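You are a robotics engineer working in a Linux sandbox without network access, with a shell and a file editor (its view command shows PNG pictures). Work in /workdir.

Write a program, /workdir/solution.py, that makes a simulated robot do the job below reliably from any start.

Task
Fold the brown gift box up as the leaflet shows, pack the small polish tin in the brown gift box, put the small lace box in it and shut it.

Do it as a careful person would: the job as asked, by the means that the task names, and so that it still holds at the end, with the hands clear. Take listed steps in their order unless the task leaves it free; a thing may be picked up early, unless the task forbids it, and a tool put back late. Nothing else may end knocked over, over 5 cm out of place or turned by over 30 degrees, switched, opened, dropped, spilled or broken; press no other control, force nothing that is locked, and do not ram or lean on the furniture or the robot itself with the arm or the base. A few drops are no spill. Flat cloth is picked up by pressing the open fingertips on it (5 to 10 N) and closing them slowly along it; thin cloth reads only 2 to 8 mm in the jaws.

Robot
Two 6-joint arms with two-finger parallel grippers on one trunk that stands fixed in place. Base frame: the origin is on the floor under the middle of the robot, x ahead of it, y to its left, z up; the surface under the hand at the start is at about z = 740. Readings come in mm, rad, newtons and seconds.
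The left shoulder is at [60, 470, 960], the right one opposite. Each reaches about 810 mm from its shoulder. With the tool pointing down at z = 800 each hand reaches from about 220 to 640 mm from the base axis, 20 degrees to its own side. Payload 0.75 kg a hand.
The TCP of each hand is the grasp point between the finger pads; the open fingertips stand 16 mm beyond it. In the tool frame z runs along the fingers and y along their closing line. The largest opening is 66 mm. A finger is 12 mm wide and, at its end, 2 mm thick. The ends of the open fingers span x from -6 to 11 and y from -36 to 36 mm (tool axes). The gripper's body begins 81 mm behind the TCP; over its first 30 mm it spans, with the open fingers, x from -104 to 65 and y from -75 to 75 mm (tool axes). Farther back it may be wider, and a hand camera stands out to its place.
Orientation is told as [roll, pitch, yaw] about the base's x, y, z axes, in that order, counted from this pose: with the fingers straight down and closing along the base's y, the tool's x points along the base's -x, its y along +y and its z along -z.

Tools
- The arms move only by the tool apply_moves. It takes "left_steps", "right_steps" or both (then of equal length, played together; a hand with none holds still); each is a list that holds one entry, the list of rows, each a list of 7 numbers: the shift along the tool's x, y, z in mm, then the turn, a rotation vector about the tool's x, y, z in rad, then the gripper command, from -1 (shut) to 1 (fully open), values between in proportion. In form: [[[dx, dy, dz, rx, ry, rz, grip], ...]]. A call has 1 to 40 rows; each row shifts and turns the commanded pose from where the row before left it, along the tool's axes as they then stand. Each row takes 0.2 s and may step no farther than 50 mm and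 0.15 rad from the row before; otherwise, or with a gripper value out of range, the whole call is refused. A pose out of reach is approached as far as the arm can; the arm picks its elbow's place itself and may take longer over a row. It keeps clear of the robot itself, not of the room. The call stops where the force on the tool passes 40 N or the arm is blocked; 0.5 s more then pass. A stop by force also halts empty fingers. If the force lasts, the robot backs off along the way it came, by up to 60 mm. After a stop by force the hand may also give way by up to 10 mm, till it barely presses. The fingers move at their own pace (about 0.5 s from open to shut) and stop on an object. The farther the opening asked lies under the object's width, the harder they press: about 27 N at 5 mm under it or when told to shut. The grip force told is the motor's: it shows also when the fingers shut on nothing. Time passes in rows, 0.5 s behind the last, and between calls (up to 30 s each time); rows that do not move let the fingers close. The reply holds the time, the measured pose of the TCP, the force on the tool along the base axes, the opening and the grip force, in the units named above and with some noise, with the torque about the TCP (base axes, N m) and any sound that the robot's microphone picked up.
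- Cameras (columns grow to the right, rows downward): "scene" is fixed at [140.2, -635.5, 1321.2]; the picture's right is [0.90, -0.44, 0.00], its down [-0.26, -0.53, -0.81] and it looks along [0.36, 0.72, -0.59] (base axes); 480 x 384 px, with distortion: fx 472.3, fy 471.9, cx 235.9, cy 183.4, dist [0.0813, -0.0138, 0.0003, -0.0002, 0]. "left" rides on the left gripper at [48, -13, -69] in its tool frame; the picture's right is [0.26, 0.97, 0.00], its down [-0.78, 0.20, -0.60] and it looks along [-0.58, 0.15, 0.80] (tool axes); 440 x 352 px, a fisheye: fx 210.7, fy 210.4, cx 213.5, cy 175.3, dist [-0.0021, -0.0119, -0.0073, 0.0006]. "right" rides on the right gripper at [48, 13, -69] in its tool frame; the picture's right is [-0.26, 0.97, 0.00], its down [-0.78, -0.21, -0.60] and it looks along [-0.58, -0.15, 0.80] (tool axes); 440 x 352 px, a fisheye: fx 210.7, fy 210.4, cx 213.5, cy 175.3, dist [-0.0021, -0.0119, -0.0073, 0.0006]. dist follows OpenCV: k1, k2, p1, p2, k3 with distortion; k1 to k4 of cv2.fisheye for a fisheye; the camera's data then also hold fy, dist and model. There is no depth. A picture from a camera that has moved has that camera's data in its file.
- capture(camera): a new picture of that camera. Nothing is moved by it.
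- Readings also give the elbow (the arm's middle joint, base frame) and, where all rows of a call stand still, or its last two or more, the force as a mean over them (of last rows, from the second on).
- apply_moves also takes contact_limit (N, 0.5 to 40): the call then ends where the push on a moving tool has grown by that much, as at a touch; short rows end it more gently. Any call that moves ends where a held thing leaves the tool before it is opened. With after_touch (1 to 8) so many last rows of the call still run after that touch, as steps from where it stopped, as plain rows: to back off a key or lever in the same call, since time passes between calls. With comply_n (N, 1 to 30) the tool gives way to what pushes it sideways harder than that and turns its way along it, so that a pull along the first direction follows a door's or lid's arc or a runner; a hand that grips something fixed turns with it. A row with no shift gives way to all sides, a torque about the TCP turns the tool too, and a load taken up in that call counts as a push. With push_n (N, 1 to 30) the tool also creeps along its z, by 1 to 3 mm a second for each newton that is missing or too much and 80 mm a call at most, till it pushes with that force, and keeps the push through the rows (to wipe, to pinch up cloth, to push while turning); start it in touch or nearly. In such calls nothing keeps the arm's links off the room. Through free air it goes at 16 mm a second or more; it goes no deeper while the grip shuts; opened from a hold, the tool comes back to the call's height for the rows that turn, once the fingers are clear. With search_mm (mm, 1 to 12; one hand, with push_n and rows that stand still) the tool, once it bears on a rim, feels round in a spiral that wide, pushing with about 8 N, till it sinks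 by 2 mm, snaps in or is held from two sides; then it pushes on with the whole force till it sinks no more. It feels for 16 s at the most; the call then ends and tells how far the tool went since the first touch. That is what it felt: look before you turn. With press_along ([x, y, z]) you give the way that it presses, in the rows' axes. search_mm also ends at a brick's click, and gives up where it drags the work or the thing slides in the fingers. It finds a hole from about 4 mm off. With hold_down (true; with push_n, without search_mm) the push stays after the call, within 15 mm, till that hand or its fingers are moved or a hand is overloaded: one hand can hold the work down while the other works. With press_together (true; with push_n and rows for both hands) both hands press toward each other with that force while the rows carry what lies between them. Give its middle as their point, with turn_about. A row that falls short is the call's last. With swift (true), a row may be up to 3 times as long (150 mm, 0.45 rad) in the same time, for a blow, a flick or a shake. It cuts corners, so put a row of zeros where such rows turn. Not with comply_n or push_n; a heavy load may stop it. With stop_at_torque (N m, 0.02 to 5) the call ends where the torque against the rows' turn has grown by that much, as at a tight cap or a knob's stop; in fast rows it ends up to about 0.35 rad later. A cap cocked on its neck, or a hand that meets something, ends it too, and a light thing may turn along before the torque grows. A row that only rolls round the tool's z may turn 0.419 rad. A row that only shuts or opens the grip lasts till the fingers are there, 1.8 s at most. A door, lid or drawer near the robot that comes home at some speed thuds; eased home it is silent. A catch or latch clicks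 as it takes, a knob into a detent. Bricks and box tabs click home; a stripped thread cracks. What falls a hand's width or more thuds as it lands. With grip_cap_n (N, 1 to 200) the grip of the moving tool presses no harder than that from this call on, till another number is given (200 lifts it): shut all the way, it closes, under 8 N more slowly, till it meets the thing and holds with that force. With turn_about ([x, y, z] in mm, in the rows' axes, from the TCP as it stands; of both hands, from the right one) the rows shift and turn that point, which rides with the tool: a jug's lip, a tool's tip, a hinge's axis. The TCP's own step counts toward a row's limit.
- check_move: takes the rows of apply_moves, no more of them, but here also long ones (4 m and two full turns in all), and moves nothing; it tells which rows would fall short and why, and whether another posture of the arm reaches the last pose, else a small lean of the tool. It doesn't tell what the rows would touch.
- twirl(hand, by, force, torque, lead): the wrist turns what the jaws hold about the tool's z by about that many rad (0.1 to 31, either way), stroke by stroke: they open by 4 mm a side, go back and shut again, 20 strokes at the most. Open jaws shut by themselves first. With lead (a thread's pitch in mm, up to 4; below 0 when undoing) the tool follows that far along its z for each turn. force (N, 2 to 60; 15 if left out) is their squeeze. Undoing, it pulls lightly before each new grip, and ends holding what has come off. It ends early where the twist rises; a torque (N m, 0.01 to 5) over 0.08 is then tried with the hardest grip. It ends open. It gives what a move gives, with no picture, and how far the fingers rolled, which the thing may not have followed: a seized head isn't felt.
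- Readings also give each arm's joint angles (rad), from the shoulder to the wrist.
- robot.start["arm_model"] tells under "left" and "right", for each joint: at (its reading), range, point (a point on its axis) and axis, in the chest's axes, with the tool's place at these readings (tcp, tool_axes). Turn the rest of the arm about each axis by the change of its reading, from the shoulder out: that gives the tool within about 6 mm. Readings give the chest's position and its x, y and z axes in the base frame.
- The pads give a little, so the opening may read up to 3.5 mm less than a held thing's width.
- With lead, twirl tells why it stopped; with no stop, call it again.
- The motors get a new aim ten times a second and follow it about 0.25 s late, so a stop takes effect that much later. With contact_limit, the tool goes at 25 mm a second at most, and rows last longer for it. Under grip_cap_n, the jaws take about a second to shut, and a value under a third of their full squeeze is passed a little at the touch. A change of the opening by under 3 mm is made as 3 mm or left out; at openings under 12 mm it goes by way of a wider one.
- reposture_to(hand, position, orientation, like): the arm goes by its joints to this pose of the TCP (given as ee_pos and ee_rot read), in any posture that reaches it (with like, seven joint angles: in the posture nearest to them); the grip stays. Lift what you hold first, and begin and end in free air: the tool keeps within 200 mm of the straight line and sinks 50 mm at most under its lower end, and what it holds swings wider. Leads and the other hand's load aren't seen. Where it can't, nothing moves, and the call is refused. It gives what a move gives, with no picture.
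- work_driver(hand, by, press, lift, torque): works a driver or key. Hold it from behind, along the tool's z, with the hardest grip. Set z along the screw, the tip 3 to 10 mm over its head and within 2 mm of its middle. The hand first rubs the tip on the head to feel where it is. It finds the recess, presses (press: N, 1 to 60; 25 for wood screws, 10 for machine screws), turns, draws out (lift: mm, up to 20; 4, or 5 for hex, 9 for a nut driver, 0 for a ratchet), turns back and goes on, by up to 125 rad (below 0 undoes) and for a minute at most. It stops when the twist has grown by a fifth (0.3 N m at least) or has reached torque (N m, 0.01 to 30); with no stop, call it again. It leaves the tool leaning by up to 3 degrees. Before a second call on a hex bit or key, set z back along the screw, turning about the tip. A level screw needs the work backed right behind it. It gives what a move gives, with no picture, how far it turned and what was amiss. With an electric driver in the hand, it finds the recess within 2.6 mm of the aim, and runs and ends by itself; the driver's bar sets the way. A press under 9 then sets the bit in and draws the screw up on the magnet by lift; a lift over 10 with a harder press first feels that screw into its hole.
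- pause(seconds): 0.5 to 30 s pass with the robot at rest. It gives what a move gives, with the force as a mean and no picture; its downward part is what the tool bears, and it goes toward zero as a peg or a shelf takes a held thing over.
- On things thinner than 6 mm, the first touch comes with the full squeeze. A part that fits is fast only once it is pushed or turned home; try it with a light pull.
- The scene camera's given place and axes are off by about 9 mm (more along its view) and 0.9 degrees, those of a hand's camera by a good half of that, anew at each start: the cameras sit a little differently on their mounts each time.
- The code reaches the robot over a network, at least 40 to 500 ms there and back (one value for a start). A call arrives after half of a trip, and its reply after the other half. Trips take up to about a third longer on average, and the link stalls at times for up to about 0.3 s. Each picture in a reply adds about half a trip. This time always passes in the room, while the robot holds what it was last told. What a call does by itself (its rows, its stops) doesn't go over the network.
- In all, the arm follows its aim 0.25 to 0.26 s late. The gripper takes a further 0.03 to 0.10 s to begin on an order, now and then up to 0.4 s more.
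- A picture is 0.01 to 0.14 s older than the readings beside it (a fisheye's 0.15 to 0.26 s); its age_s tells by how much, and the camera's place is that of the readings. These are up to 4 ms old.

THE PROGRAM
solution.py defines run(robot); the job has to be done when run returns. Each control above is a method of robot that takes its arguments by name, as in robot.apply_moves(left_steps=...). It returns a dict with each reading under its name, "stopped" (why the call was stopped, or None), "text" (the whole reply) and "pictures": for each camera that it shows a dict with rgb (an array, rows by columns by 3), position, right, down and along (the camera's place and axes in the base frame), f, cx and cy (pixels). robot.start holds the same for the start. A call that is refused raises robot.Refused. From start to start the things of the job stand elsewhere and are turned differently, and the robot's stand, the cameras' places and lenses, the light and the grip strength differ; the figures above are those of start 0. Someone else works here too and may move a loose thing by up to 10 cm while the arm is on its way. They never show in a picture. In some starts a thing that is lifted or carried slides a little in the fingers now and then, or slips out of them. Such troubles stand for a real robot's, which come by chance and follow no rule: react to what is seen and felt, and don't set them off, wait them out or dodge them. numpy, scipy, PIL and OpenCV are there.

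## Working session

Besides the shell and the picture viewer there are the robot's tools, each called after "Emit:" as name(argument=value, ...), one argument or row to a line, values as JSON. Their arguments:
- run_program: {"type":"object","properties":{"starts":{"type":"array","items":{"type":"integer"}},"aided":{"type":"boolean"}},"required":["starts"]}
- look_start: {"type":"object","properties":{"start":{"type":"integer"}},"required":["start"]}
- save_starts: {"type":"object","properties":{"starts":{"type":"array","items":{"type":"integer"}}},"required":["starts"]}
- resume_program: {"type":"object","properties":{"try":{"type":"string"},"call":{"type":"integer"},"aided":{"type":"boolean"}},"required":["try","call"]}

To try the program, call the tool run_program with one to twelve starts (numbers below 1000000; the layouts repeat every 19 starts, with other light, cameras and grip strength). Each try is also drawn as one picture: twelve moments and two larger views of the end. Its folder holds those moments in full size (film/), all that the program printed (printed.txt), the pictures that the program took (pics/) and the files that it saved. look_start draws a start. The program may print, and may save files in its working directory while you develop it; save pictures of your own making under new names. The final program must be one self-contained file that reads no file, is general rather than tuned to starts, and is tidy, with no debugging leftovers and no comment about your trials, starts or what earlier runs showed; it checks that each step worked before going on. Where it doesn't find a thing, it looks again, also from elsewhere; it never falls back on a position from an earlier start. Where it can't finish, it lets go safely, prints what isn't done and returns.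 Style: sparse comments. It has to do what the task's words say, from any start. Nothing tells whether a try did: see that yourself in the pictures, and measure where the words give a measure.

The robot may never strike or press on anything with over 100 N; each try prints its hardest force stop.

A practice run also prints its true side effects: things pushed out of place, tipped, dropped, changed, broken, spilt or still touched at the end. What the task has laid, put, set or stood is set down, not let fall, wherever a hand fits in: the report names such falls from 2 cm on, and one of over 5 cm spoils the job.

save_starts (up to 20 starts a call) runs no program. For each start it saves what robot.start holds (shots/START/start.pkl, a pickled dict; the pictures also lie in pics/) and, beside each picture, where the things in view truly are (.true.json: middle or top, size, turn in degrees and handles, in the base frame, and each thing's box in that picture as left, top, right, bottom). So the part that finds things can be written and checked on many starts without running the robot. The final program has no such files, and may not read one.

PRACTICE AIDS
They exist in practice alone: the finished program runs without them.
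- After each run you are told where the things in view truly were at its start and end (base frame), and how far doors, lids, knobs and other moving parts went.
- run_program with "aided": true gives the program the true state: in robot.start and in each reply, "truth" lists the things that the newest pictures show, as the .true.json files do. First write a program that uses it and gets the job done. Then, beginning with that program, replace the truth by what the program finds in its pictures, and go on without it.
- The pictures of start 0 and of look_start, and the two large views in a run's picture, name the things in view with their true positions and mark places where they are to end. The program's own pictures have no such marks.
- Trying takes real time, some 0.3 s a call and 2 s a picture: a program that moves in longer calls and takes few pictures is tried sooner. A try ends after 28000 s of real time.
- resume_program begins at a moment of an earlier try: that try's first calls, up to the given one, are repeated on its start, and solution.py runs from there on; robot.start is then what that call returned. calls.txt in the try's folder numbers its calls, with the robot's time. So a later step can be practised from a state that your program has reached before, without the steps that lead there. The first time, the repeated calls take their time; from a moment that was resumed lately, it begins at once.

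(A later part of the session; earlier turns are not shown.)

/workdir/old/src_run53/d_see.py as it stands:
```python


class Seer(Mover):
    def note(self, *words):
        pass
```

```bash
cd /workdir && cat src/b_arm.py src/c_move.py
```

```text
TIP = np.array([3., 0, 16])
WIDE = 66.
UPPER, FORE, HAND = np.array([60., 0, 300]), 300., 200.
FLANGE = turn(1, -np.pi / 2) @ DOWN
STIFFNESS = np.array([130, 275, 230, 30, 37, 15.])
PLATFORM = block((-300, -700, 600), (183, 700, 843))

# Balls that cover a hand: x, y, z, radius, share of the half opening in y, and slack where it has to come close.
BALLS = np.array(
    [(x, s * y, z, r, s, slack) for s in (1, -1) for x, y, z, r, slack in (
        (3, 2, 10, 4, 22), (-2, 5, -1, 6, 12), (8, 5, -1, 6, 12), (-6, 8.5, -15, 8, 6), (10, 8.5, -15, 8, 6),
        (-10, 14, -35, 11, 0), (13, 14, -35, 11, 0), (-17, 17, -56, 12, 0), (19, 17, -56, 12, 0))]
    + [(0, y, -84, 20, 0, 0) for y in (-57, -28, 0, 28, 57)]
    + [(48, 13, -76, 16, 0, 0), (48, -13, -76, 16, 0, 0), (28, 0, -100, 20, 0, 0), (-78, 0, -100, 31, 0, 0),
       (-45, 0, -108, 22, 0, 0), (0, 0, -122, 38, 0, 0), (0, 0, -165, 32, 0, 0), (0, 0, -200, 36, 0, 0)], float)
FOREARM = np.array([.2, .4, .6])
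RADII = np.r_[BALLS[:, 3], 32 + 0 * FOREARM]
SLACK = np.r_[BALLS[:, 5], 0 * FOREARM]


class Arm:
    """One arm's kinematics, and commands that make up for its soft, sticking joints."""

    def __init__(self, start, hand):
        self.hand = hand
        model = start['arm_model'][hand]
        self.shoulder = np.array(model['point'][1]) + [0, 0, round(start['chest position'][2], -1)]
        self.limits = np.delete(np.array(model['range']), 2, 0)
        self.offset = np.zeros(6)
        self.lag = np.array([[-2.5, 5.5, 0, -3, -3, -2], [2.5, 47.5, 11, 2, 5, 2]]) / 1000
        self.sense = np.zeros(6, int)
        self.read(start)
        self.width = WIDE
        self.settle()

    def read(self, reply):
        R = Rotation.from_euler('xyz', reply[self.hand + '_ee_rot']).as_matrix() @ DOWN
        self.q = self.solve(reply[self.hand + '_ee_pos'] + R @ TIP, R)[0]
        self.opening = reply[self.hand + '_opening']

    def settle(self):
        """The command is the measured pose again, as after a stop."""
        self.wanted, self.sent, self.force = self.q.copy(), self.pose(self.q), np.zeros(3)

    def links(self, q):
        waist = turn(2, -q[0])
        elbow = self.shoulder + waist @ turn(1, q[1]) @ UPPER
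        fore = waist @ turn(1, q[1] + q[2] - np.pi / 2)
        wrist = elbow + FORE * fore[:, 0]
        rolled = fore @ turn(0, -q[3])
        R = rolled @ turn(1, q[4]) @ turn(0, -q[5]) @ FLANGE
        axes = np.array([-UP, waist[:, 1], waist[:, 1], -fore[:, 0], rolled[:, 1], -R[:, 2]])
        return wrist + R @ (TIP + HAND * UP), R, axes, np.array([self.shoulder] * 2 + [elbow] + [wrist] * 3)

    def pose(self, q):
        return self.links(q)[:2]

    def tip(self):
        return self.pose(self.q + self.offset)

    def goal(self):
        return self.pose(self.wanted + self.offset)

    def solve(self, p, R):
        """Joint angles for the middle of the fingertips, the reach to spare, the elbow and the wrist."""
        wrist = p - R @ (TIP + HAND * UP)
        d = wrist - self.shoulder
        r, z, upper = np.hypot(d[..., 0], d[..., 1]), d[..., 2], norm(UPPER)
        span = np.hypot(r, z)
        a = np.arctan2(r, z) - np.arccos(np.clip((upper ** 2 + span ** 2 - FORE ** 2) / (2 * upper * span), -1, 1))
        b = np.arctan2(r - upper * np.sin(a), z - upper * np.cos(a))
        heading = np.arctan2(d[..., 1], d[..., 0])
        M = np.swapaxes(turn(2, heading) @ turn(1, b - np.pi / 2), -1, -2) @ R @ FLANGE.T
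        lift = a - np.arctan2(UPPER[0], UPPER[2])
        q = np.stack([-heading, lift, b - lift, -np.arctan2(M[..., 1, 0], -M[..., 2, 0]),
                      np.arccos(np.clip(M[..., 0, 0], -1, 1)), -np.arctan2(M[..., 0, 1], M[..., 0, 2])], -1)
        room = np.minimum(q - self.offset - self.limits[:, 0], self.limits[:, 1] - q + self.offset).min(-1)
        spare = np.minimum(np.minimum(600 - span, (room - .03) * 300), (q[..., 4] - .3) * 300)
        elbow = self.shoulder + upper * np.stack([np.sin(a) * np.cos(heading), np.sin(a) * np.sin(heading), np.cos(a)], -1)
        return q, spare, elbow, wrist

    def balls(self, p, R, width):
        local = BALLS[:, :3] - TIP + np.asarray(width, float)[..., None, None] / 2 * BALLS[:, 4:5] * [0, 1, 0]
        _, _, elbow, wrist = self.solve(p, R)
        fore = wrist[..., None, :] + (elbow - wrist)[..., None, :] * FOREARM[:, None]
        return np.concatenate([p[..., None, :] + local @ np.swapaxes(R, -1, -2), fore], -2)

    def trailing(self, q):
        p, R, axes, at = self.links(q)
        masses = ((.8, (at[1] + at[2]) / 2), (.9, (at[2] + at[3]) / 2), (.9, p - 146 * R[:, 2]))
        load = sum(m * axes[1] @ np.cross(c - at[1], -9.81e-3 * UP) for m, c in masses)
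        lag = self.lag[self.sense, np.arange(6)]
        lag[1] += (load - 8.7) * (.0015, .0043)[self.sense[1]]
        return lag

    def row(self, q, width, force):
        p, _, axes, at = self.links(q + self.offset)
        give = np.cross(axes, p - at) / 1000 / STIFFNESS[:, None]
        step = q - self.wanted + .3 * give @ (force - self.force)
        self.sense = np.where(abs(step) > 2e-4, step < 0, self.sense).astype(int)
        self.wanted, self.width, self.force = q, width, force
        command = np.clip(q - self.trailing(q) + give @ force, self.limits[:, 0] + .004, self.limits[:, 1] - .004)
        (p0, R0), (p1, R1) = self.sent, self.pose(command)
        shift, spin = R0.T @ (p1 - R1 @ TIP - p0) + TIP, to_vec(R0.T @ R1)
        share = min(1, 48 / (norm(shift) + 1e-9), .145 / (norm(spin) + 1e-9))
        R1 = R0 @ from_vec(spin * share)
        self.sent = p0 + R0 @ (shift * share - TIP) + R1 @ TIP, R1
        return [*map(float, shift * share), *map(float, spin * share), float(np.clip(2 * width / WIDE - 1, -1, 1))]

    def learn(self):
        error = self.wanted - self.q
        short = (error < 0) == self.sense
        self.lag[self.sense, np.arange(6)] -= np.clip(error, -.02, .02) * np.where(short, .8, .7)
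        return np.where(short | (abs(error) < .0015), self.wanted, self.q)


SIZES = {'tin': np.array([26, 26, 9.5]), 'lace box': np.array([37.5, 21, 9])}


def to(p=None, R=None, width=None, force=None):
    """A waypoint of the fingertips' middle; what is left out stays as it is."""
    return p, R, width, force


def hover(p, R):
    return p + 50 * UP - 50 * R[..., 2]


def clearance(centres, blocks, balls=None, slack=SLACK):
    low = [middle[2] + abs(R[2]) @ half < TABLE + 9 for R, middle, half in blocks]
    d = np.minimum(distance_to(itertools.compress(blocks, low), centres), centres[..., 2] - TABLE) + slack
    d = np.minimum(d, distance_to([b for b, flat in zip(blocks, low) if not flat], centres))
    if balls is not None:
        points = balls.reshape(-1, 3).astype(np.float32)
        radii = np.resize(RADII, len(points)).astype(np.float32)
        flat = centres.reshape(-1, 3).astype(np.float32)
        near = [np.sqrt(np.maximum((c * c).sum(1)[:, None] - 2 * c @ points.T + (points * points).sum(1), 0)) - radii
                for c in np.array_split(flat, 1 + len(flat) // 4000)]
        d = np.minimum(d, np.concatenate([n.min(1) for n in near]).reshape(d.shape) - 4)
    return (d - RADII).min(-1)


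class Mover:
    def __init__(self, robot):
        self.robot = robot
        self.arm = {h: Arm(robot.start, h) for h in HANDS}
        self.leaflet, self.things, self.rims, self.margin = [], {}, [], 55

    def fixtures(self, without=None):
        return [PLATFORM, *self.leaflet] + [(S, place + SIZES[k] * UP, SIZES[k]) for k, (place, S) in self.things.items() if k != without]

    def heard(self, reply):
        for arm in self.arm.values():
            arm.read(reply)
        return reply

    def send(self, ways, **options):
        """Plays each hand's list of joint angles, opening and push."""
        for first in range(0, max(map(len, ways.values())), 40):
            steps = {h + '_steps': [[self.arm[h].row(*d) for d in way[first:first + 40]]] for h, way in ways.items()}
            reply = self.heard(self.robot.apply_moves(**steps, **options))
            if reply['stopped'] or 'out of reach' in reply['text']:
                for h in HANDS if reply['stopped'] else ways:
                    self.arm[h].settle()
                raise Trouble('move cut short: ' + str(reply['stopped'] or 'out of reach'))
        return reply

    def grip(self, hand, width, rows=3, **options):
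        return self.move({hand: to(width=width)}, 40, rest=rows - 1, **options)

    def move(self, paths, step=20., rest=0, exact=False, **options):
        """Straight lines through each hand's waypoints; step is the length of a row."""
        paths = {h: w if isinstance(w, list) else [w] for h, w in paths.items()}
        now = {h: (*self.arm[h].goal(), self.arm[h].width, self.arm[h].force) for h in paths}
        dense = {h: [] for h in paths}
        for i in range(max(map(len, paths.values()))):
            then = {h: [a if b is None else np.array(b, float) for a, b in zip(now[h], w[min(i, len(w) - 1)])]
                    for h, w in paths.items()}
            n = int(np.ceil(max(max(norm(then[h][0] - now[h][0]) / step, norm(then[h][3] - now[h][3]) / 4, 1e-3,
                                    norm(to_vec(now[h][1].T @ then[h][1])) / min(.1, step / 100),
                                    abs(then[h][2] - now[h][2]) / (2 * step)) for h in paths)))
            for h in paths:
                (p0, R0, w0, f0), (p1, R1, w1, f1) = now[h], then[h]
                spin = to_vec(R0.T @ R1)
                for t in np.arange(1, n + 1) / n:
                    q, spare = self.arm[h].solve(p0 + (p1 - p0) * t, R0 @ from_vec(spin * t))[:2]
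                    if spare < -8:
                        raise Trouble(f'out of the {h} arm\'s reach')
                    dense[h].append((q - self.arm[h].offset, w0 + (w1 - w0) * t, f0 + (f1 - f0) * t))
            now = then
        reply = self.send({h: way + way[-1:] * rest for h, way in dense.items()}, **options)
        if exact:
            self.trim(paths)
        return reply

    def trim(self, hands):
        """In free air: takes out what the tips are off."""
        for _ in range(2):
            rows = {}
            for h in hands:
                arm = self.arm[h]
                if norm(arm.tip()[0] - arm.goal()[0]) > 1.2:
                    q, arm.wanted = arm.wanted, arm.learn()
                    rows[h] = [(q, arm.width, arm.force)]
            if rows:
                self.send(rows)

    def pause(self, seconds):
        self.heard(self.robot.pause(seconds=seconds))

    def balls_of(self, hand):
        arm = self.arm[hand]
        return arm.balls(*arm.goal(), arm.width)

    def choose(self, hand, ways, Rs, width, liking, blocks, balls=None, without=None):
        """Of the ways (each with its tool axes), the one with most reach and room to spare."""
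        arm = self.arm[hand]
        Rs = Rs[:, None] if Rs.ndim == 3 else Rs
        width = np.broadcast_to(width, ways.shape[:2])
        spare = arm.solve(ways, Rs)[1].min(1)
        cost = liking + 3 * np.exp(-np.maximum(spare, 0) / 12)
        order = [i for i in np.argsort(cost) if spare[i] > 0]
        best, least = None, np.inf
        for first in range(0, len(order), 100):
            some = np.array(order[first:first + 100])
            if cost[some[0]] >= least:
                break
            room = clearance(arm.balls(ways[some], Rs[some], width[some]), blocks + self.fixtures(without), balls).min(1)
            total = np.where(room > 0, cost[some] + 4 * np.exp(-np.maximum(room, 0) / 7), np.inf)
            if total.min() < least:
                best, least = some[total.argmin()], total.min()
        if best is None:
            raise Blocked(f'no clear pose for the {hand} hand')
        return best, least

    def travel(self, hand, p, R, width, blocks, rest=0):
        """By the joints from one pose in free air to another, over the top if need be."""
        arm = self.arm[hand]
        ends = [arm.goal(), (p, R)]
        other, best = self.balls_of(OTHER[hand]), None
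        for lift, back in ((0, 0), (40, 0), (80, 20), (40, 80), (140, 50), (100, 150), (200, 150), (40, 220)):
            between = [(a + lift * UP + back * unit((arm.shoulder - a) * [1, 1, 0]), A) for a, A in ends]
            solved = [arm.solve(*pose) for pose in [ends[0], *between, ends[1]]]
            if min(s[1] for s in solved[1:]) < -8:
                continue
            way = [solved[0][0]]
            for (a, *_), (b, *_) in zip(solved, solved[1:]):
                n = int(np.ceil(max(abs(b - a)[:3].max() / .06, abs(b - a)[3:].sum() / .13)))
                way += [a + (b - a) * (i + 1) / n for i in range(n)]
            poses = [np.array(x) for x in zip(*map(arm.pose, way))]
            room = clearance(arm.balls(*poses, max(width, arm.width)), blocks + self.fixtures(), other, 0)
            want = np.minimum(self.margin, np.minimum(room[0] + 4 * np.arange(len(way)), room[-1] + 4 * np.arange(len(way))[::-1]))
            risk = (want - room).max()
            if room.min() > min(-6, room[0] - 2) and (best is None or risk < best[0] - 3):
                best = risk, way
                if risk < 1:
                    break
        if best is None:
            raise Blocked(f'no clear way for the {hand} hand')
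        self.send({hand: [(q - arm.offset, width, np.zeros(3)) for q in best[1][1:] + best[1][-1:] * max(rest, len(best[1]) < 2)]})

    def rise(self, *hands):
        paths = {}
        for hand in hands:
            p, R = self.arm[hand].goal()
            paths[hand] = [to(force=np.zeros(3)), to(p + 50 * UP), to(hover(p, R))]
        self.move(paths, 12)

    def retreat(self):
        """After a move that went wrong: lets go and draws both hands out into free air."""
        self.move({h: to(width=min(WIDE, arm.opening + 14), force=np.zeros(3)) for h, arm in self.arm.items()}, 40, rest=3, grip_cap_n=200)
        for hand in sorted(HANDS, key=lambda h: -self.arm[h].tip()[0][2]):
            p, R = self.arm[hand].goal()
            inward = unit((self.arm[hand].shoulder - p) * [1, 1, 0])
            for way in ([-45 * R[:, 2], 60 * UP - 45 * R[:, 2]], [50 * UP, 90 * UP + 30 * inward], [60 * UP + 50 * inward]):
                if p[2] < TABLE + 190 and self.arm[hand].solve(p + np.array(way), R)[1].min() > -5:
                    self.move({hand: [to(p + w) for w in way]}, 8)
                    break
        for hand in HANDS:
            self.anchor(hand)

    def anchor(self, hand):
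        """Ties the command to a known pose again; the hand is in free air."""
        arm = self.arm[hand]
        p, R = arm.pose(arm.wanted - arm.trailing(arm.wanted))
        angles = Rotation.from_matrix(R @ DOWN).as_euler('xyz')
        self.heard(self.robot.reposture_to(hand=hand, position=list(map(float, p - R @ TIP)),
                                           orientation=list(map(float, angles))))
        arm.sent = p, R
```

```bash
cd /workdir && cat src/d_see.py
```

```text
SPACING = 5.


def edge_samples():
    """Points along each panel's outline: panel, place, direction, and the crease they lie on, if any."""
    rows = []
    for k, (name, (_, at, axes, line)) in enumerate(PANELS.items()):
        for a, b in zip(line, np.roll(line, -1, 0)):
            length = norm(b - a)
            if length < 9:
                continue
            along = (b - a) / length
            out = np.cross(along, UP) * np.sign(np.cross(along, UP) @ (a - line.mean(0)))
            hinges = [i for i, (child, (parent, at, axes, _)) in enumerate(PANELS.items()) if parent and name in (child, parent)
                      and max(abs((a - at) @ axes[:, 1]), abs((b - at) @ axes[:, 1])) < .5]
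            for t in np.linspace(3, length - 3, max(2, int(length / SPACING))):
                rows.append((k, a + along * t, along, out, hinges[0] if hinges else 0))
    return [np.array(column) for column in zip(*rows)]


OWNER, SPOT, ALONG, OUTWARD, HINGE = edge_samples()
FACES = [(line[:, :2], np.cross(np.roll(line, -1, 0) - line, UP)[:, :2]) for *_, line in PANELS.values()]
FACES = [(n, (n * a).sum(1)) for a, n in ((a, n / norm(n, axis=1)[:, None] * np.sign((n * (a - a.mean(0))).sum(1))[:, None]) for a, n in FACES)]


def stacked(box):
    return [np.array(column) for column in zip(*box.frames().values())]


def seen_edges(box, eye):
    """The panels' edges that show from this place: panel, point and direction in the flat blank's frame."""
    Rs, ts = stacked(box)
    eyes = np.einsum('kji,kj->ki', Rs, eye - ts)
    side = np.sign(eyes[OWNER, 2])
    bend = np.tan(rad(np.clip([0] + [box[k] for k in CREASES], -100, 100)) / 2)[HINGE]
    face = SPOT + CARD / 2 * side[:, None] * (UP - OUTWARD * bend[:, None])
    sight = eyes[OWNER] - SPOT
    sight /= norm(sight, axis=1)[:, None]
    cut = (HINGE == 0) & ((sight * OUTWARD).sum(1) > .45)
    keep = (HINGE == 0) | (abs(bend) > .25)
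    index = np.r_[np.flatnonzero(keep), np.flatnonzero(cut)]
    spots = np.r_[face[keep], (SPOT - CARD / 2 * side[:, None] * UP)[cut]]
    world = np.einsum('nij,nj->ni', Rs[OWNER[index]], spots) + ts[OWNER[index]]
    shows = world[:, 2] > TABLE + 1
    for k, (normals, limits) in enumerate(FACES):
        local = (world - ts[k]) @ Rs[k]
        ray = eyes[k] - local
        share = (np.sign(eyes[k, 2]) * CARD * .3 - local[:, 2]) / np.where(abs(ray[:, 2]) < 1e-6, 1e-6, ray[:, 2])
        hit = (local + share[:, None] * ray)[:, :2]
        shows &= ~((share > 0) & (share < 1) & (hit @ normals.T < limits + .3).all(1) & (OWNER[index] != k))
    return OWNER[index][shows], spots[shows], ALONG[index][shows]


def blur(image, sigma):
    return cv2.GaussianBlur(image, (0, 0), sigma)


def sample(image, u):
    """An image's values at complex pixel places, nought outside."""
    flat = u.reshape(-1, u.shape[-1])
    values = cv2.remap(image, flat.real.astype(np.float32), flat.imag.astype(np.float32), cv2.INTER_LINEAR)
    return values.reshape(u.shape + image.shape[2:])


class View:
    """A picture and where it was taken from. Pixel places are complex numbers."""

    def __init__(self, picture):
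        self.picture, self.rgb = picture, blur(np.asarray(picture['rgb'], np.float32), .6)
        u, _, vt = np.linalg.svd(np.column_stack([picture[k] for k in ('right', 'down', 'along')]))
        self.R, self.p = u @ vt, np.array(picture['position'], float)
        red, green, blue = np.moveaxis(self.rgb, -1, 0)
        dark = cv2.morphologyEx(np.uint8((abs(red - blue) < 22 + 18 * (blue > red)) & (green < 100)), cv2.MORPH_OPEN, np.ones((4, 4)))
        labels = cv2.connectedComponents(dark)[1]
        self.robot = cv2.dilate(dark * np.isin(labels, np.r_[labels[0], labels[-1], labels[:, 0], labels[:, -1]]), np.ones((5, 5))) > 0
        self.clear = np.float32(cv2.dilate(dark, np.ones((7, 7))) == 0)
        log = np.log(self.rgb + 30)
        self.light, self.hue = log @ np.float32([.3, .5, .2]), blur(log @ np.float32([-1, 2, -1]), .9)
        self.yellow = log[..., 1] - log[..., 2]
        tensor = sum((cv2.Scharr(c, -1, 1, 0) + 1j * cv2.Scharr(c, -1, 0, 1)) ** 2 for c in (self.light / 32, self.hue / 14))
        size = np.sqrt(abs(tensor))
        tensor *= self.clear * 2 / (size + blur(size, 2.5) + .02) ** 2
        self.edges = {0: np.dstack([tensor.real, tensor.imag]).astype(np.float32)}

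    def project(self, points, pose=None):
        c, d = self.picture, self.picture['dist']
        R, p = pose or (self.R, self.p)
        x, y, z = np.moveaxis(np.float32((points - p) @ R) if np.size(points) > 3e4 else (points - p) @ R, -1, 0)
        r = np.sqrt(x * x + y * y) + 1e-9
        if c['model'] == 'fisheye':
            t, last = np.minimum(np.arctan2(r, z), 1.5), d[2] + d[3]
        else:
            t, last = np.minimum(r / np.maximum(z, 1e-3), 1.4), d[4]
        scale = t * (1 + t * t * (float(d[0]) + t * t * (float(d[1]) + t * t * float(last)))) / r
        return c['cx'] + c['f'] * x * scale + 1j * (c['cy'] + c['fy'] * y * scale)

    def response(self, u, along, sigma):
        """How much of an edge that runs this way there is at these pixels: about 1 at the most."""
        if sigma not in self.edges:
            self.edges[sigma] = (blur(self.edges[0], sigma) - blur(self.edges[0], 3 * sigma)) * np.hypot(1, sigma) * 1.7
        across = -(along / (abs(along) + 1e-9)) ** 2
        values = sample(self.edges[sigma], u)
        return values[..., 0] * across.real + values[..., 1] * across.imag

    def support(self, points, steps, sigma, shifts=None):
        """The length in pixels of these edges that the picture bears out, less a share of all that it could."""
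        u = self.project(points)
        along = self.project(points + steps) - u
        if shifts is not None:
            u = self.project(points + shifts[:, None])
        return (self.response(u, along, sigma) - .1 * sample(self.clear, u)) @ np.minimum(abs(along), 6)

    def match(self, points, steps, reach):
        """For each edge point its normal, the nearest edge in the picture along that, and a weight."""
        u = self.project(points)
        along = self.project(points + steps) - u
        normal, s = 1j * along / (abs(along) + 1e-9), np.arange(-reach - .5, reach + .6, .5)
        profile = self.response(u[:, None] + normal[:, None] * s, along[:, None], 0)
        a, b, c = profile[:, :-2], profile[:, 1:-1], profile[:, 2:]
        merit = np.where((b >= a) & (b > c), b, 0) * np.exp(-.7 * (s[1:-1] / reach) ** 2)
        i, k = np.arange(len(u)), merit.argmax(1)
        offset = s[k + 1] + .25 * (a - c)[i, k] / np.minimum((a - 2 * b + c)[i, k], -1e-6)
        weight = np.clip(merit[i, k] * 2 - .2, 0, 1) * np.minimum(abs(along) / 4, 1)
        return normal, u + normal * np.where(weight > 0, offset, 0), weight


def solve(errors, x, prior, spread, weight, scale, rounds=3):
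    """Robust least squares on pixel errors, with each unknown drawn toward its prior."""
    for _ in range(rounds):
        e = errors(x)
        J = np.stack([(errors(x + step) - e) * 100 for step in np.diag(np.minimum(spread, 5) / 100)], 1)
        J *= spread / np.minimum(spread, 5)
        w = weight / (1 + (e / scale) ** 2) ** 1.5 / (scale + 1) ** 2
        x = x - spread * np.linalg.solve(J.T @ (J * w[:, None]) + np.eye(len(x)), J.T @ (w * e) + (x - prior) / spread)
    return x


def placed(box, edges):
    owner, spots, along = edges
    Rs, ts = stacked(box)
    return np.einsum('nij,nj->ni', Rs[owner], spots) + ts[owner], np.einsum('nij,nj->ni', Rs[owner], along) * SPACING


def outline(box, view):
    return placed(box, seen_edges(box, view.p))


def support(views, box, sigma):
    return sum(view.support(*outline(box, view), sigma) for view in views)


def slide(views, box, reach, swing, step):
    """The places on the table, within reach and swing of the box's own, that the pictures bear out best."""
    shifts = grid(*[np.arange(-reach, reach + 1, step)] * 2, [0])
    turns = np.arange(-swing, swing + .1, step * .4)
    centre, scores = box.at([0, 0, 0]), 0
    for view in views:
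        points, steps = [a[::int(step / 2)] for a in outline(box, view)]
        scores += np.array([view.support((points - centre) @ S.T + centre, steps @ S.T, step * .4, shifts)
                            for S in turn(2, rad(turns))]) if len(points) else np.zeros((len(turns), len(shifts)))
    found = []
    for _ in range(4):
        i, k = np.unravel_index(scores.argmax(), scores.shape)
        found.append(box.but({'x': box['x'] + shifts[k, 0], 'y': box['y'] + shifts[k, 1], 'yaw': box['yaw'] + turns[i]}))
        scores[np.ix_(abs(turns - turns[i]) < step * 1.3, norm(shifts - shifts[k], axis=1) < step * 3)] = -np.inf
    return found


def refine(views, box, prior, spread, reaches=(5, 3, 2)):
    keys = list(spread)
    for reach in reaches:
        edges = [seen_edges(box, view.p) for view in views]
        matches = [view.match(*placed(box, e), reach) for view, e in zip(views, edges)]
        normal, target, weight = map(np.concatenate, zip(*matches))

        def errors(x):
            Rs, ts = stacked(box.but(dict(zip(keys, x))))
            u = [view.project(np.einsum('nij,nj->ni', Rs[owner], spots) + ts[owner]) for view, (owner, spots, _) in zip(views, edges)]
            return ((np.concatenate(u) - target) / normal).real

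        x = solve(errors, *(np.array([b[k] for k in keys], float) for b in (box, prior, spread)), weight, reach * .35, 2)
        box = box.but(dict(zip(keys, x)))
    return box


def agreement(views, box):
    """Of the edges that should show: the share that does, and their length in pixels."""
    found = length = 1e-3
    for view in views:
        points, steps = outline(box, view)
        u = view.project(points)
        share = np.minimum(abs(view.project(points + steps) - u), 6) * sample(view.clear, u)
        _, target, weight = view.match(points, steps, 2)
        found, length = found + share @ ((weight > .1) & (abs(target - u) < 1.5)), length + share.sum()
    return found / length, length


def track(views, prior, loose, reach=24, swing=8):
    """The box as the pictures show it; loose gives the range of each angle that may have changed much."""
    spread = {'x': 50, 'y': 50, 'yaw': 20, 'z': .2, 'rock': .2, 'roll': .2, **{k: 3 for k in CREASES}, **{k: 30 for k in loose}}

    def merit(box, sigma=1):
        return support(views, box, sigma) - sum(min(abs(box[k] - prior[k]) * .7, 20) for k in loose)

    def best_of(boxes, reaches):
        return max((refine(views, box, prior, spread, reaches) for box in boxes), key=merit)

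    box = best_of(slide(views, prior, reach, swing, 4 if reach < 40 else 8), (4, 2) if reach < 40 else (7, 4, 2))
    for _ in range(3):
        before = merit(box)
        for name, (low, high) in loose.items():
            angles = np.arange(low, high + 1, 3 if name in CREASES else 1)
            scores = np.r_[-np.inf, [merit(box.but({name: a}), 1.5) for a in angles], -np.inf]
            peaks = [i for i in np.argsort(-scores[1:-1]) if scores[i + 1] >= max(scores[i], scores[i + 2])]
            box = max(box, best_of([box.but({name: angles[i]}) for i in peaks[:3]], (3, 2)), key=merit)
        box = max(box, best_of(slide(views, box, 6, 1.6, 2)[:2], (2, 2)), key=merit)
        if merit(box) < before + 8:
            break
    return refine(views, box, prior, spread, (2,))


def aligned(view, edges, reaches):
    """The camera pose at which the picture fits these edges, with its support."""
    R, p, x = view.R, view.p, np.zeros(6)
    points, steps = edges
    pivot = points.mean(0)

    def pose(x):
        return from_vec(x[3:]) @ R, pivot + from_vec(x[3:]) @ (p - pivot) + x[:3]

    for reach in reaches:
        view.R, view.p = pose(x)
        normal, target, weight = view.match(points, steps, reach)
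        x = solve(lambda x: ((view.project(points, pose(x)) - target) / normal).real, x, 0 * x,
                  np.repeat([20, .04], 3), weight, reach * .35)
    view.R, view.p = pose(x)
    score = view.support(points, steps, 1)
    view.R, view.p = R, p
    return score, pose(x)


CELL = 5
FLOOR_PLAN = grid(range(100, 1000, CELL), range(-750, 750, CELL), [TABLE + CARD]).reshape(180, 300, 3)


def find_blank(view):
    """The flat blank anywhere on the table, or None. The view's pose is made to fit it."""
    u = view.project(FLOOR_PLAN)
    seen = sample(view.clear, u)
    cardlike = sample(np.clip(view.hue, -.12, .12) / .06 + view.yellow / .25 + view.light / .6, u)
    cardlike -= np.median(cardlike[seen > .5])
    guesses = []
    for yaw in range(0, 360, 6):
        shape = np.zeros((141, 141), np.float32)
        for *_, line in PANELS.values():
            cv2.fillPoly(shape, [np.int32(np.round(line @ turn(2, rad(yaw)).T / CELL + 70))[:, 1::-1]], 1)
        near = blur(shape, 5)
        sums = [[cv2.filter2D(seen * cardlike ** k, -1, kernel / kernel.sum(), borderType=cv2.BORDER_CONSTANT) for k in range(3)]
                for kernel in (shape * (1.3 - near), near * (1 - shape))]
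        (inner, spread), (outer, _) = [(b / (a + .02), c / (a + .02) - (b / (a + .02)) ** 2) for a, b, c in sums]
        merit = (inner - outer) / np.sqrt(abs(spread) + .2) * np.sqrt(abs(sums[0][0] * sums[1][0]))
        k = np.unravel_index(merit.argmax(), merit.shape)
        guesses.append((merit[k], Box(*FLOOR_PLAN[k][:2], yaw)))
    results = []
    for _, box in sorted(guesses, key=lambda guess: -guess[0])[:8]:
        results.append((*aligned(view, outline(box, view), (18, 12, 8, 5, 3, 2)), box))
    view.score, (view.R, view.p), box = max(results, key=lambda result: result[0])
    return box if view.score > 70 and agreement([view], box)[0] > .7 else None


def on_board(flat):
    return np.c_[flat[:, 0], .45 * flat[:, 1] - 96, .89 * flat[:, 1]]


def find_leaflet(views, near, reach=480):
    """Blocks that cover the white board which leans on its stand near this place."""
    rim = np.r_[grid((-210, 210), range(30, 290, 48)), grid(range(-180, 181, 60), (0, 297))]
    outward = np.r_[grid((-1, 1), np.zeros(6)), grid(np.zeros(7), (-1, 1))]
    whites = [np.dstack([blur(view.rgb[..., 2], 1) / np.percentile(view.rgb[..., 2], 99.5), view.clear]) for view in views]
    yaws = np.arange(0, 360, 6)
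    for reach, step, margin in ((reach, 24, 18), (30, 5, 7)):
        places = near + grid(*[np.arange(-reach, reach + 1, step)] * 2, [0])
        points = on_board(np.r_[rim - margin * outward, rim + margin * outward])
        scores = np.zeros((len(yaws), len(places)))
        for (i, S), (view, white) in itertools.product(enumerate(turn(2, rad(yaws))), zip(views, whites)):
            inner, outer = np.split(sample(white, view.project(points @ S.T + places[:, None])), 2, 1)
            contrast = np.clip(inner[..., 0] - outer[..., 0], -.1, .25) + np.minimum(inner[..., 0] - .7, 0)
            scores[i] += (contrast * inner[..., 1] * outer[..., 1]).mean(1)
        i, k = np.unravel_index((scores * np.exp(-norm(places - near, axis=1) / 900)).argmax(), scores.shape)
< truncated lines 292-302 >
...e, count = 0, 1
    for view in views:
        u = view.project(places)
        seen = cv2.erode(sample(view.clear, u), np.ones((3, 3))) * (norm(places - view.p, axis=-1) < 650)
        slope += np.clip(np.gradient(sample(view.yellow - view.hue, u)), -.04, .04) * seen
        count += seen
    slope *= (distance_to(box.blocks(), places) > 8) * (distance_to(leaflet, places) > 30) / count
    normals = turn(2, rad(np.arange(360)))[:, :, 0]
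    lines = np.array([np.bincount(np.int32((places - places[120, 120]) @ n / 4 + 200.5).ravel(),
                                  -(slope[0] * n[0] + slope[1] * n[1]).ravel(), 400)[215:300] for n in normals])
    near = (lines.max(1) * (normals[:, 0] < -.3)).argmax()
    end = max((near + 90) % 360, near - 90, key=lambda i: lines[i].max())
    return [(normals[i], normals[i] @ places[120, 120] + 60 + 4 * lines[i].argmax()) for i in (near, end) if lines[i].max() > .8]


def inside(rims, points):
    return np.min([limit - points @ normal for normal, limit in rims] + [999 + 0 * points[..., 0]], 0)


ROUND = turn(2, rad(np.arange(0, 180, 20)))[:, :, 0]
# Half of each thing's rim, the normals there, and its height.
SHAPES = {'tin': (27 * ROUND, ROUND, 19.),
          'lace box': (np.r_[grid([37.5], (-14, 0, 14), [0]), grid(range(-30, 31, 12), [21], [0])], np.eye(3)[[0] * 3 + [1] * 6], 18.)}


def find_thing(views, name, near, reach, blocks=(), rims=()):
    """The middle of the foot of the tin or the lace box, its axes, and each picture's support for them."""
    rim, outward, height = SHAPES[name]
    rim, outward = np.r_[rim, -rim], np.r_[outward, -outward]
    warmth = [np.where(view.robot, np.nan, view.rgb[..., 0] - view.rgb[..., 2]) for view in views]
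    masks = [np.log(abs(w) / 12 + 1) * 1.6 if name == 'tin' else np.clip(w, -60, 0) / 35 for w in warmth]
    origin, yaws = near, np.arange(0, 1 if name == 'tin' else 180, 20)
    for reach, step in ((reach, 7), (7, 1)):
        places = near + grid(*[np.arange(-reach, reach + 1, step)] * 2, [0])
        places = places[inside(rims, places) > 0]
        scores = np.zeros((len(yaws), len(places), len(views)))
        shows = [distance_to(blocks, places + (view.p - places) * np.linspace(.02, .8, 8)[:, None, None]).min(0) > 18 for view in views]
        for (i, S), (k, view) in itertools.product(enumerate(turn(2, rad(yaws))), enumerate(views)):
            normals, margin = outward @ S.T, np.clip(norm(view.p - near) / 55, step + 2, 9)
            points = places[:, None] + rim @ S.T + ((view.p - places) @ normals.T < 27)[..., None] * height * UP
            inner, outer = (sample(masks[k], view.project(points + m * normals)) for m in (-margin, margin))
            scores[i, :, k] = np.minimum(*np.split(np.tanh(np.nan_to_num(outer - inner)), 2, 1)).mean(1) * shows[k]
        i, k = np.unravel_index(((np.maximum(scores, 0) ** 3).sum(2) / (1 + norm(places - origin, axis=1) / 500)).argmax(), scores.shape[:2])
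        near, S, yaws = places[k], turn(2, rad(yaws[i])), yaws[i] + np.arange(-15, 16, 1.5) if len(yaws) > 1 else yaws
    return near, S, scores[i, k]


def carried(view, box, to_box):
    """Moves a view along with the box that it was fitted to."""
    S = to_box.axes() @ box.axes().T
    view.R, view.p = S @ view.R, S @ (view.p - box.at([0, 0, 0])) + to_box.at([0, 0, 0])
    return view


class Seer(Mover):
    def __init__(self, robot):
        super().__init__(robot)
        self.box, self.mount, self.errors = None, {}, {h: np.zeros(12) for h in HANDS}
        for hand, arm in self.arm.items():
            view, (p, R) = View(robot.start['pictures'][hand]), arm.pose(arm.q)
            self.mount[hand] = R.T @ view.R, R.T @ (view.p - p)

    def camera(self, hand, q, errors):
        """A hand camera's true pose; errors are the joints' offsets and the mount's shift and turn."""
        p, R = self.arm[hand].pose(q + errors[:6])
        return R @ from_vec(errors[9:]) @ self.mount[hand][0], p + R @ (self.mount[hand][1] + errors[6:9])

    def view(self, camera, picture=None):
        view = View(picture or self.robot.capture(camera=camera)['pictures'][camera])
        view.camera = camera
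        if camera in HANDS:
            R = view.R @ self.mount[camera][0].T
            view.q = self.arm[camera].solve(view.p - R @ self.mount[camera][1], R)[0]
            view.R, view.p = self.camera(camera, view.q, self.errors[camera])
        return view

    def survey(self):
        """Finds the blank and the leaflet roughly, if need be from other places high above the table."""
        views = [self.view(*item) for item in self.robot.start['pictures'].items()]
        for hand, arm in self.arm.items():
            self.anchor(hand)
        for heading in (30, 0, 60, -30, None):
            found = [(view, box) for view in views for box in [find_blank(view)] if box]
            if found and max(view.score for view, _ in found) > 110 or heading is None:
                break
            for hand, side in zip(HANDS, (-1, 1)):
                p = self.arm[hand].shoulder + turn(2, rad(side * heading)) @ [340, 0, 110]
                self.travel(hand, p, aim(side * heading, 10), WIDE, [block((0, -900, 0), (900, 900, 1020))])
            views = [self.view(camera) for camera in ('scene', *HANDS)]
        if not found:
            raise Trouble('the flat box is nowhere to be seen')
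        self.box = max(found, key=lambda item: item[0].score)[1]
        self.leaflet = find_leaflet([carried(view, box, self.box) for view, box in found], self.box.at([0, 0, 0]))

    def vantages(self, hand, count, seed):
        """Poses as unlike each other as may be, from which the hand's camera sees the blank."""
        arm, target = self.arm[hand], self.box.at([0, 50, 0])
        heading = deg(np.arctan2(*(target - arm.shoulder)[1::-1]))
        c = np.random.default_rng(seed).uniform((-40, -15, -35, -100, 230), (40, 40, 35, 100, 360), (3000, 5))
        Rs = aim(heading + c[:, 0], *c[:, 1:4].T)
        Rm, pm = self.mount[hand]
        sight = Rs @ Rm @ unit([0, -.3, 1])
        ps = target - sight * c[:, 4:] - Rs @ pm
        q, spare = arm.solve(ps, Rs)[:2]
        room = clearance(arm.balls(ps, Rs, WIDE), self.fixtures(), self.balls_of(OTHER[hand]), 0)
        good = np.flatnonzero((spare > 25) & (room > 60) & (ps[:, 2] > TABLE + 120) & (sight[:, 2] < -.66) & (abs(q[:, 3]) < 1.1))
        if len(good) < count:
            raise Trouble(f'the {hand} hand cannot get a look at the box')
        q = q[good] * (4, 2, 2, 1.5, 1.5, .6)
        chosen = [norm(q - q.mean(0), axis=1).argmax()]
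        while len(chosen) < count:
            chosen.append(norm(q[:, None] - q[chosen], axis=2).min(1).argmax())
        return [(ps[good[i]], Rs[good[i]]) for i in sorted(chosen, key=lambda i: q[i, 5])]

    def calibrate(self, seed):
        """Learns both arms' joint offsets and camera mounts from pictures of the flat blank."""
        views = []
        for hand in HANDS:
            for p, R in self.vantages(hand, 8, seed):
                self.travel(hand, p, R, WIDE, [block((0, -900, 0), (900, 900, TABLE + 90))], rest=2)
                view = self.view(hand)
                box = find_blank(view)
                if box:
                    views.append(carried(view, box, self.box))
            self.home(hand)
        return self.adjust(views)

    def adjust(self, views):
        keys = ['x', 'y', 'yaw', *CREASES]
        spread = np.r_[50, 50, 10, [.7] * len(CREASES), np.tile([.01, .01, .01, .035, .035, .06] + [5] * 3 + [.008] * 3, 2)]
        x = prior = np.r_[[self.box[k] for k in keys], np.zeros(24)]
        for scales in ((30, 10, 3, 1), (1, .6)):
            edges = [seen_edges(self.box, view.p) for view in views]
            normal, target, weight = map(np.concatenate, zip(*[view.match(*placed(self.box, e), 2) for view, e in zip(views, edges)]))

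            def errors(x):
                self.box, self.errors = self.box.but(dict(zip(keys, x))), dict(zip(HANDS, np.split(x[len(keys):], 2)))
                (Rs, ts), u = stacked(self.box), []
                for view, (owner, spots, _) in zip(views, edges):
                    view.R, view.p = self.camera(view.camera, view.q, self.errors[view.camera])
                    u.append(view.project(np.einsum('nij,nj->ni', Rs[owner], spots) + ts[owner]))
                return ((np.concatenate(u) - target) / normal).real

            for scale in scales:
                x = solve(errors, x, prior, spread, weight * .3, scale)
            errors(x)
        for hand in HANDS:
            self.arm[hand].offset = self.errors[hand][:6]
        return [view for view in views if agreement([view], self.box)[0] > .7]

    def get_bearings(self):
        """Calibrates the arms and finds the blank, the leaflet, the table's edges and the things to pack."""
        self.survey()
        for seed in range(3):
            views = self.calibrate(seed)
            self.note('calibrated', len(views), *[(deg(e[:6]), e[6:9]) for e in self.errors.values()])  # dev
            if min(sum(view.camera == h for view in views) for h in HANDS) >= 6:
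                break
            self.look()
        else:
            raise Trouble('the pictures of the flat box do not agree')
        self.margin = 13
        self.leaflet = find_leaflet(views, self.leaflet[0][1] * [1, 1, 0] + TABLE * UP, 72) if self.leaflet else \
            find_leaflet(views, self.box.at([0, 0, 0]))
        self.rims = find_rims(views, self.box, self.leaflet)
        for name in ('lace box', 'tin'):
            self.locate(name, self.box.at([0, -280, 0]), views)

    def peer(self, target, height=200):
        """A picture from above a place, by the hand that gets there best."""
        def plan(hand):
            heading = deg(np.arctan2(*(target - self.arm[hand].shoulder)[1::-1]))
            c = grid((0, 25, -25), range(0, 51, 10), (0, 40, 90))
            Rs = aim(heading + c[:, 0], c[:, 1])
            ps = target - Rs[:, :, 2] * (height + c[:, 2:])
            liking = abs(c[:, 0]) / 25 + c[:, 1] / 20 + c[:, 2] / 40
            i, cost = self.choose(hand, ps[:, None], Rs, WIDE, liking, self.box.blocks(), self.balls_of(OTHER[hand]))
            return dict(p=ps[i], R=Rs[i], cost=cost + norm(ps[i] - self.arm[hand].shoulder) / 200)

        hand, best = self.cheapest(plan)
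        self.travel(hand, best['p'], best['R'], WIDE, self.box.blocks(), rest=2)
        return self.view(hand)

    @staticmethod
    def cheapest(planner, *options):
        """The hand whose plan costs less, and that plan."""
        plans = []
        for hand, *choice in itertools.product(HANDS, *options):
            with contextlib.suppress(Blocked):
                plans.append((hand, planner(hand, *choice)))
        if not plans:
            raise Blocked('neither hand gets there')
        return min(plans, key=lambda item: item[1]['cost'])

    def locate(self, name, near, views=()):
        """Looks from above each likely place until two pictures agree on where the thing is."""
        views, tried = list(views), []
        ring = [near] + [near + 190 * turn(2, a)[:, 0] for a in rad(np.arange(0, 360, 60))] + [self.box.at([0, 0, 0])]
        for _ in range(12):
            targets = ring
            if views:
                place, S, scores = find_thing(views, name, near, 380, self.leaflet + self.box.blocks(['base']), self.rims)
                self.note('locate', name, place, np.sort(scores)[-3:].round(2).tolist())  # dev
                if scores.max() > .55 and (scores > .4).sum() > 1:
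                    self.things[name] = place, S
                    return
                targets = [place] * int(scores.max() > .3) + ring
            for target in targets:
                if inside(self.rims, target) > -40 and all(norm(target - t) > 15 for t in tried):
                    tried.append(target)
                    with contextlib.suppress(Blocked):
                        views.append(self.peer(target, 150 if target is targets[0] and views else 220))
                        break
            else:
                break
        raise Trouble(f'the {name} is nowhere to be seen')

    def home(self, *hands, aside=0):
        """The hands go to where their cameras see the box; one that is hemmed in waits for the other."""
        centre, queue = self.box.at([0, 30, 0]), list(hands)
        for turns, hand in enumerate(queue):
            span = (centre - self.arm[hand].shoulder) * [1, 1, 0]
            c = grid(np.array([0, 12, -12, 24, -24]) + aside * np.sign(span[1]), (22, 32), (0, 40, 80, 130), (0, 50))
            Rs = aim(deg(np.arctan2(span[1], span[0])) + c[:, 0], c[:, 1])
            ps = centre + Rs[:, :, 1] @ turn(2, rad(90)).T * (170 + c[:, 2:3]) + (220 + c[:, 3:]) * UP
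            liking = abs(c[:, 0] - c[0, 0]) / 12 + (c[:, 1] - 22) / 8 + c[:, 2] / 30 + c[:, 3] / 40
            try:
                i, _ = self.choose(hand, ps[:, None], Rs, WIDE, liking, self.box.blocks(), self.balls_of(OTHER[hand]))
                self.travel(hand, ps[i], Rs[i], WIDE, self.box.blocks(), rest=1)
            except Blocked:
                if turns or len(hands) < 2:
                    raise
                queue.append(hand)

    def fit(self, views, guesses, loose, *wide):
        box = max((track(views, guess, loose, *wide) for guess in guesses), key=lambda box: support(views, box, 1))
        self.note('fit', len(views), wide, '%.2f %d' % agreement(views, box), support(views, box, 1).round(), box=box)  # dev
        return box, agreement(views, box)[0]

    def look(self, loose=None, others=()):
        """Finds the box again. In doubt, the hands look from other sides too, and the search is widened."""
        loose, guesses = loose or {}, [self.box, *others]
        views = [self.view(h) for h in HANDS]
        box, share = self.fit(views, guesses, loose)
        if share < .62:
            box, share = max((box, share), self.fit(views, guesses, loose, 120, 36), key=lambda item: item[1])
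        if share < .62 or any(abs(box[k] - self.box[k]) > 14 for k in loose if 'ear' not in k or self.box[k] > 45):
            self.box = box if share > .62 else self.box
            for hand in HANDS:
                with contextlib.suppress(Blocked):
                    self.home(hand, aside=-50)
                    views.append(self.view(hand))
                    self.home(hand)
            box, share = self.fit(views, [box, *guesses], loose)
            if share < .58:
                box, share = self.fit(views, [box, *guesses], {**{k: (box[k] - 40, box[k] + 40) for k in CREASES}, **loose}, 160, 60)
        if share < .5:
            raise Trouble('the box is not to be made out')
        self.box = box

    def glance(self, hand, loose=None):
        """Checks by one picture that the box is where it should be."""
        box, share = self.fit([self.view(hand)], [self.box], loose or {})
        if share < .5:
            raise Trouble('the box is not where it was')
        self.box = box
```

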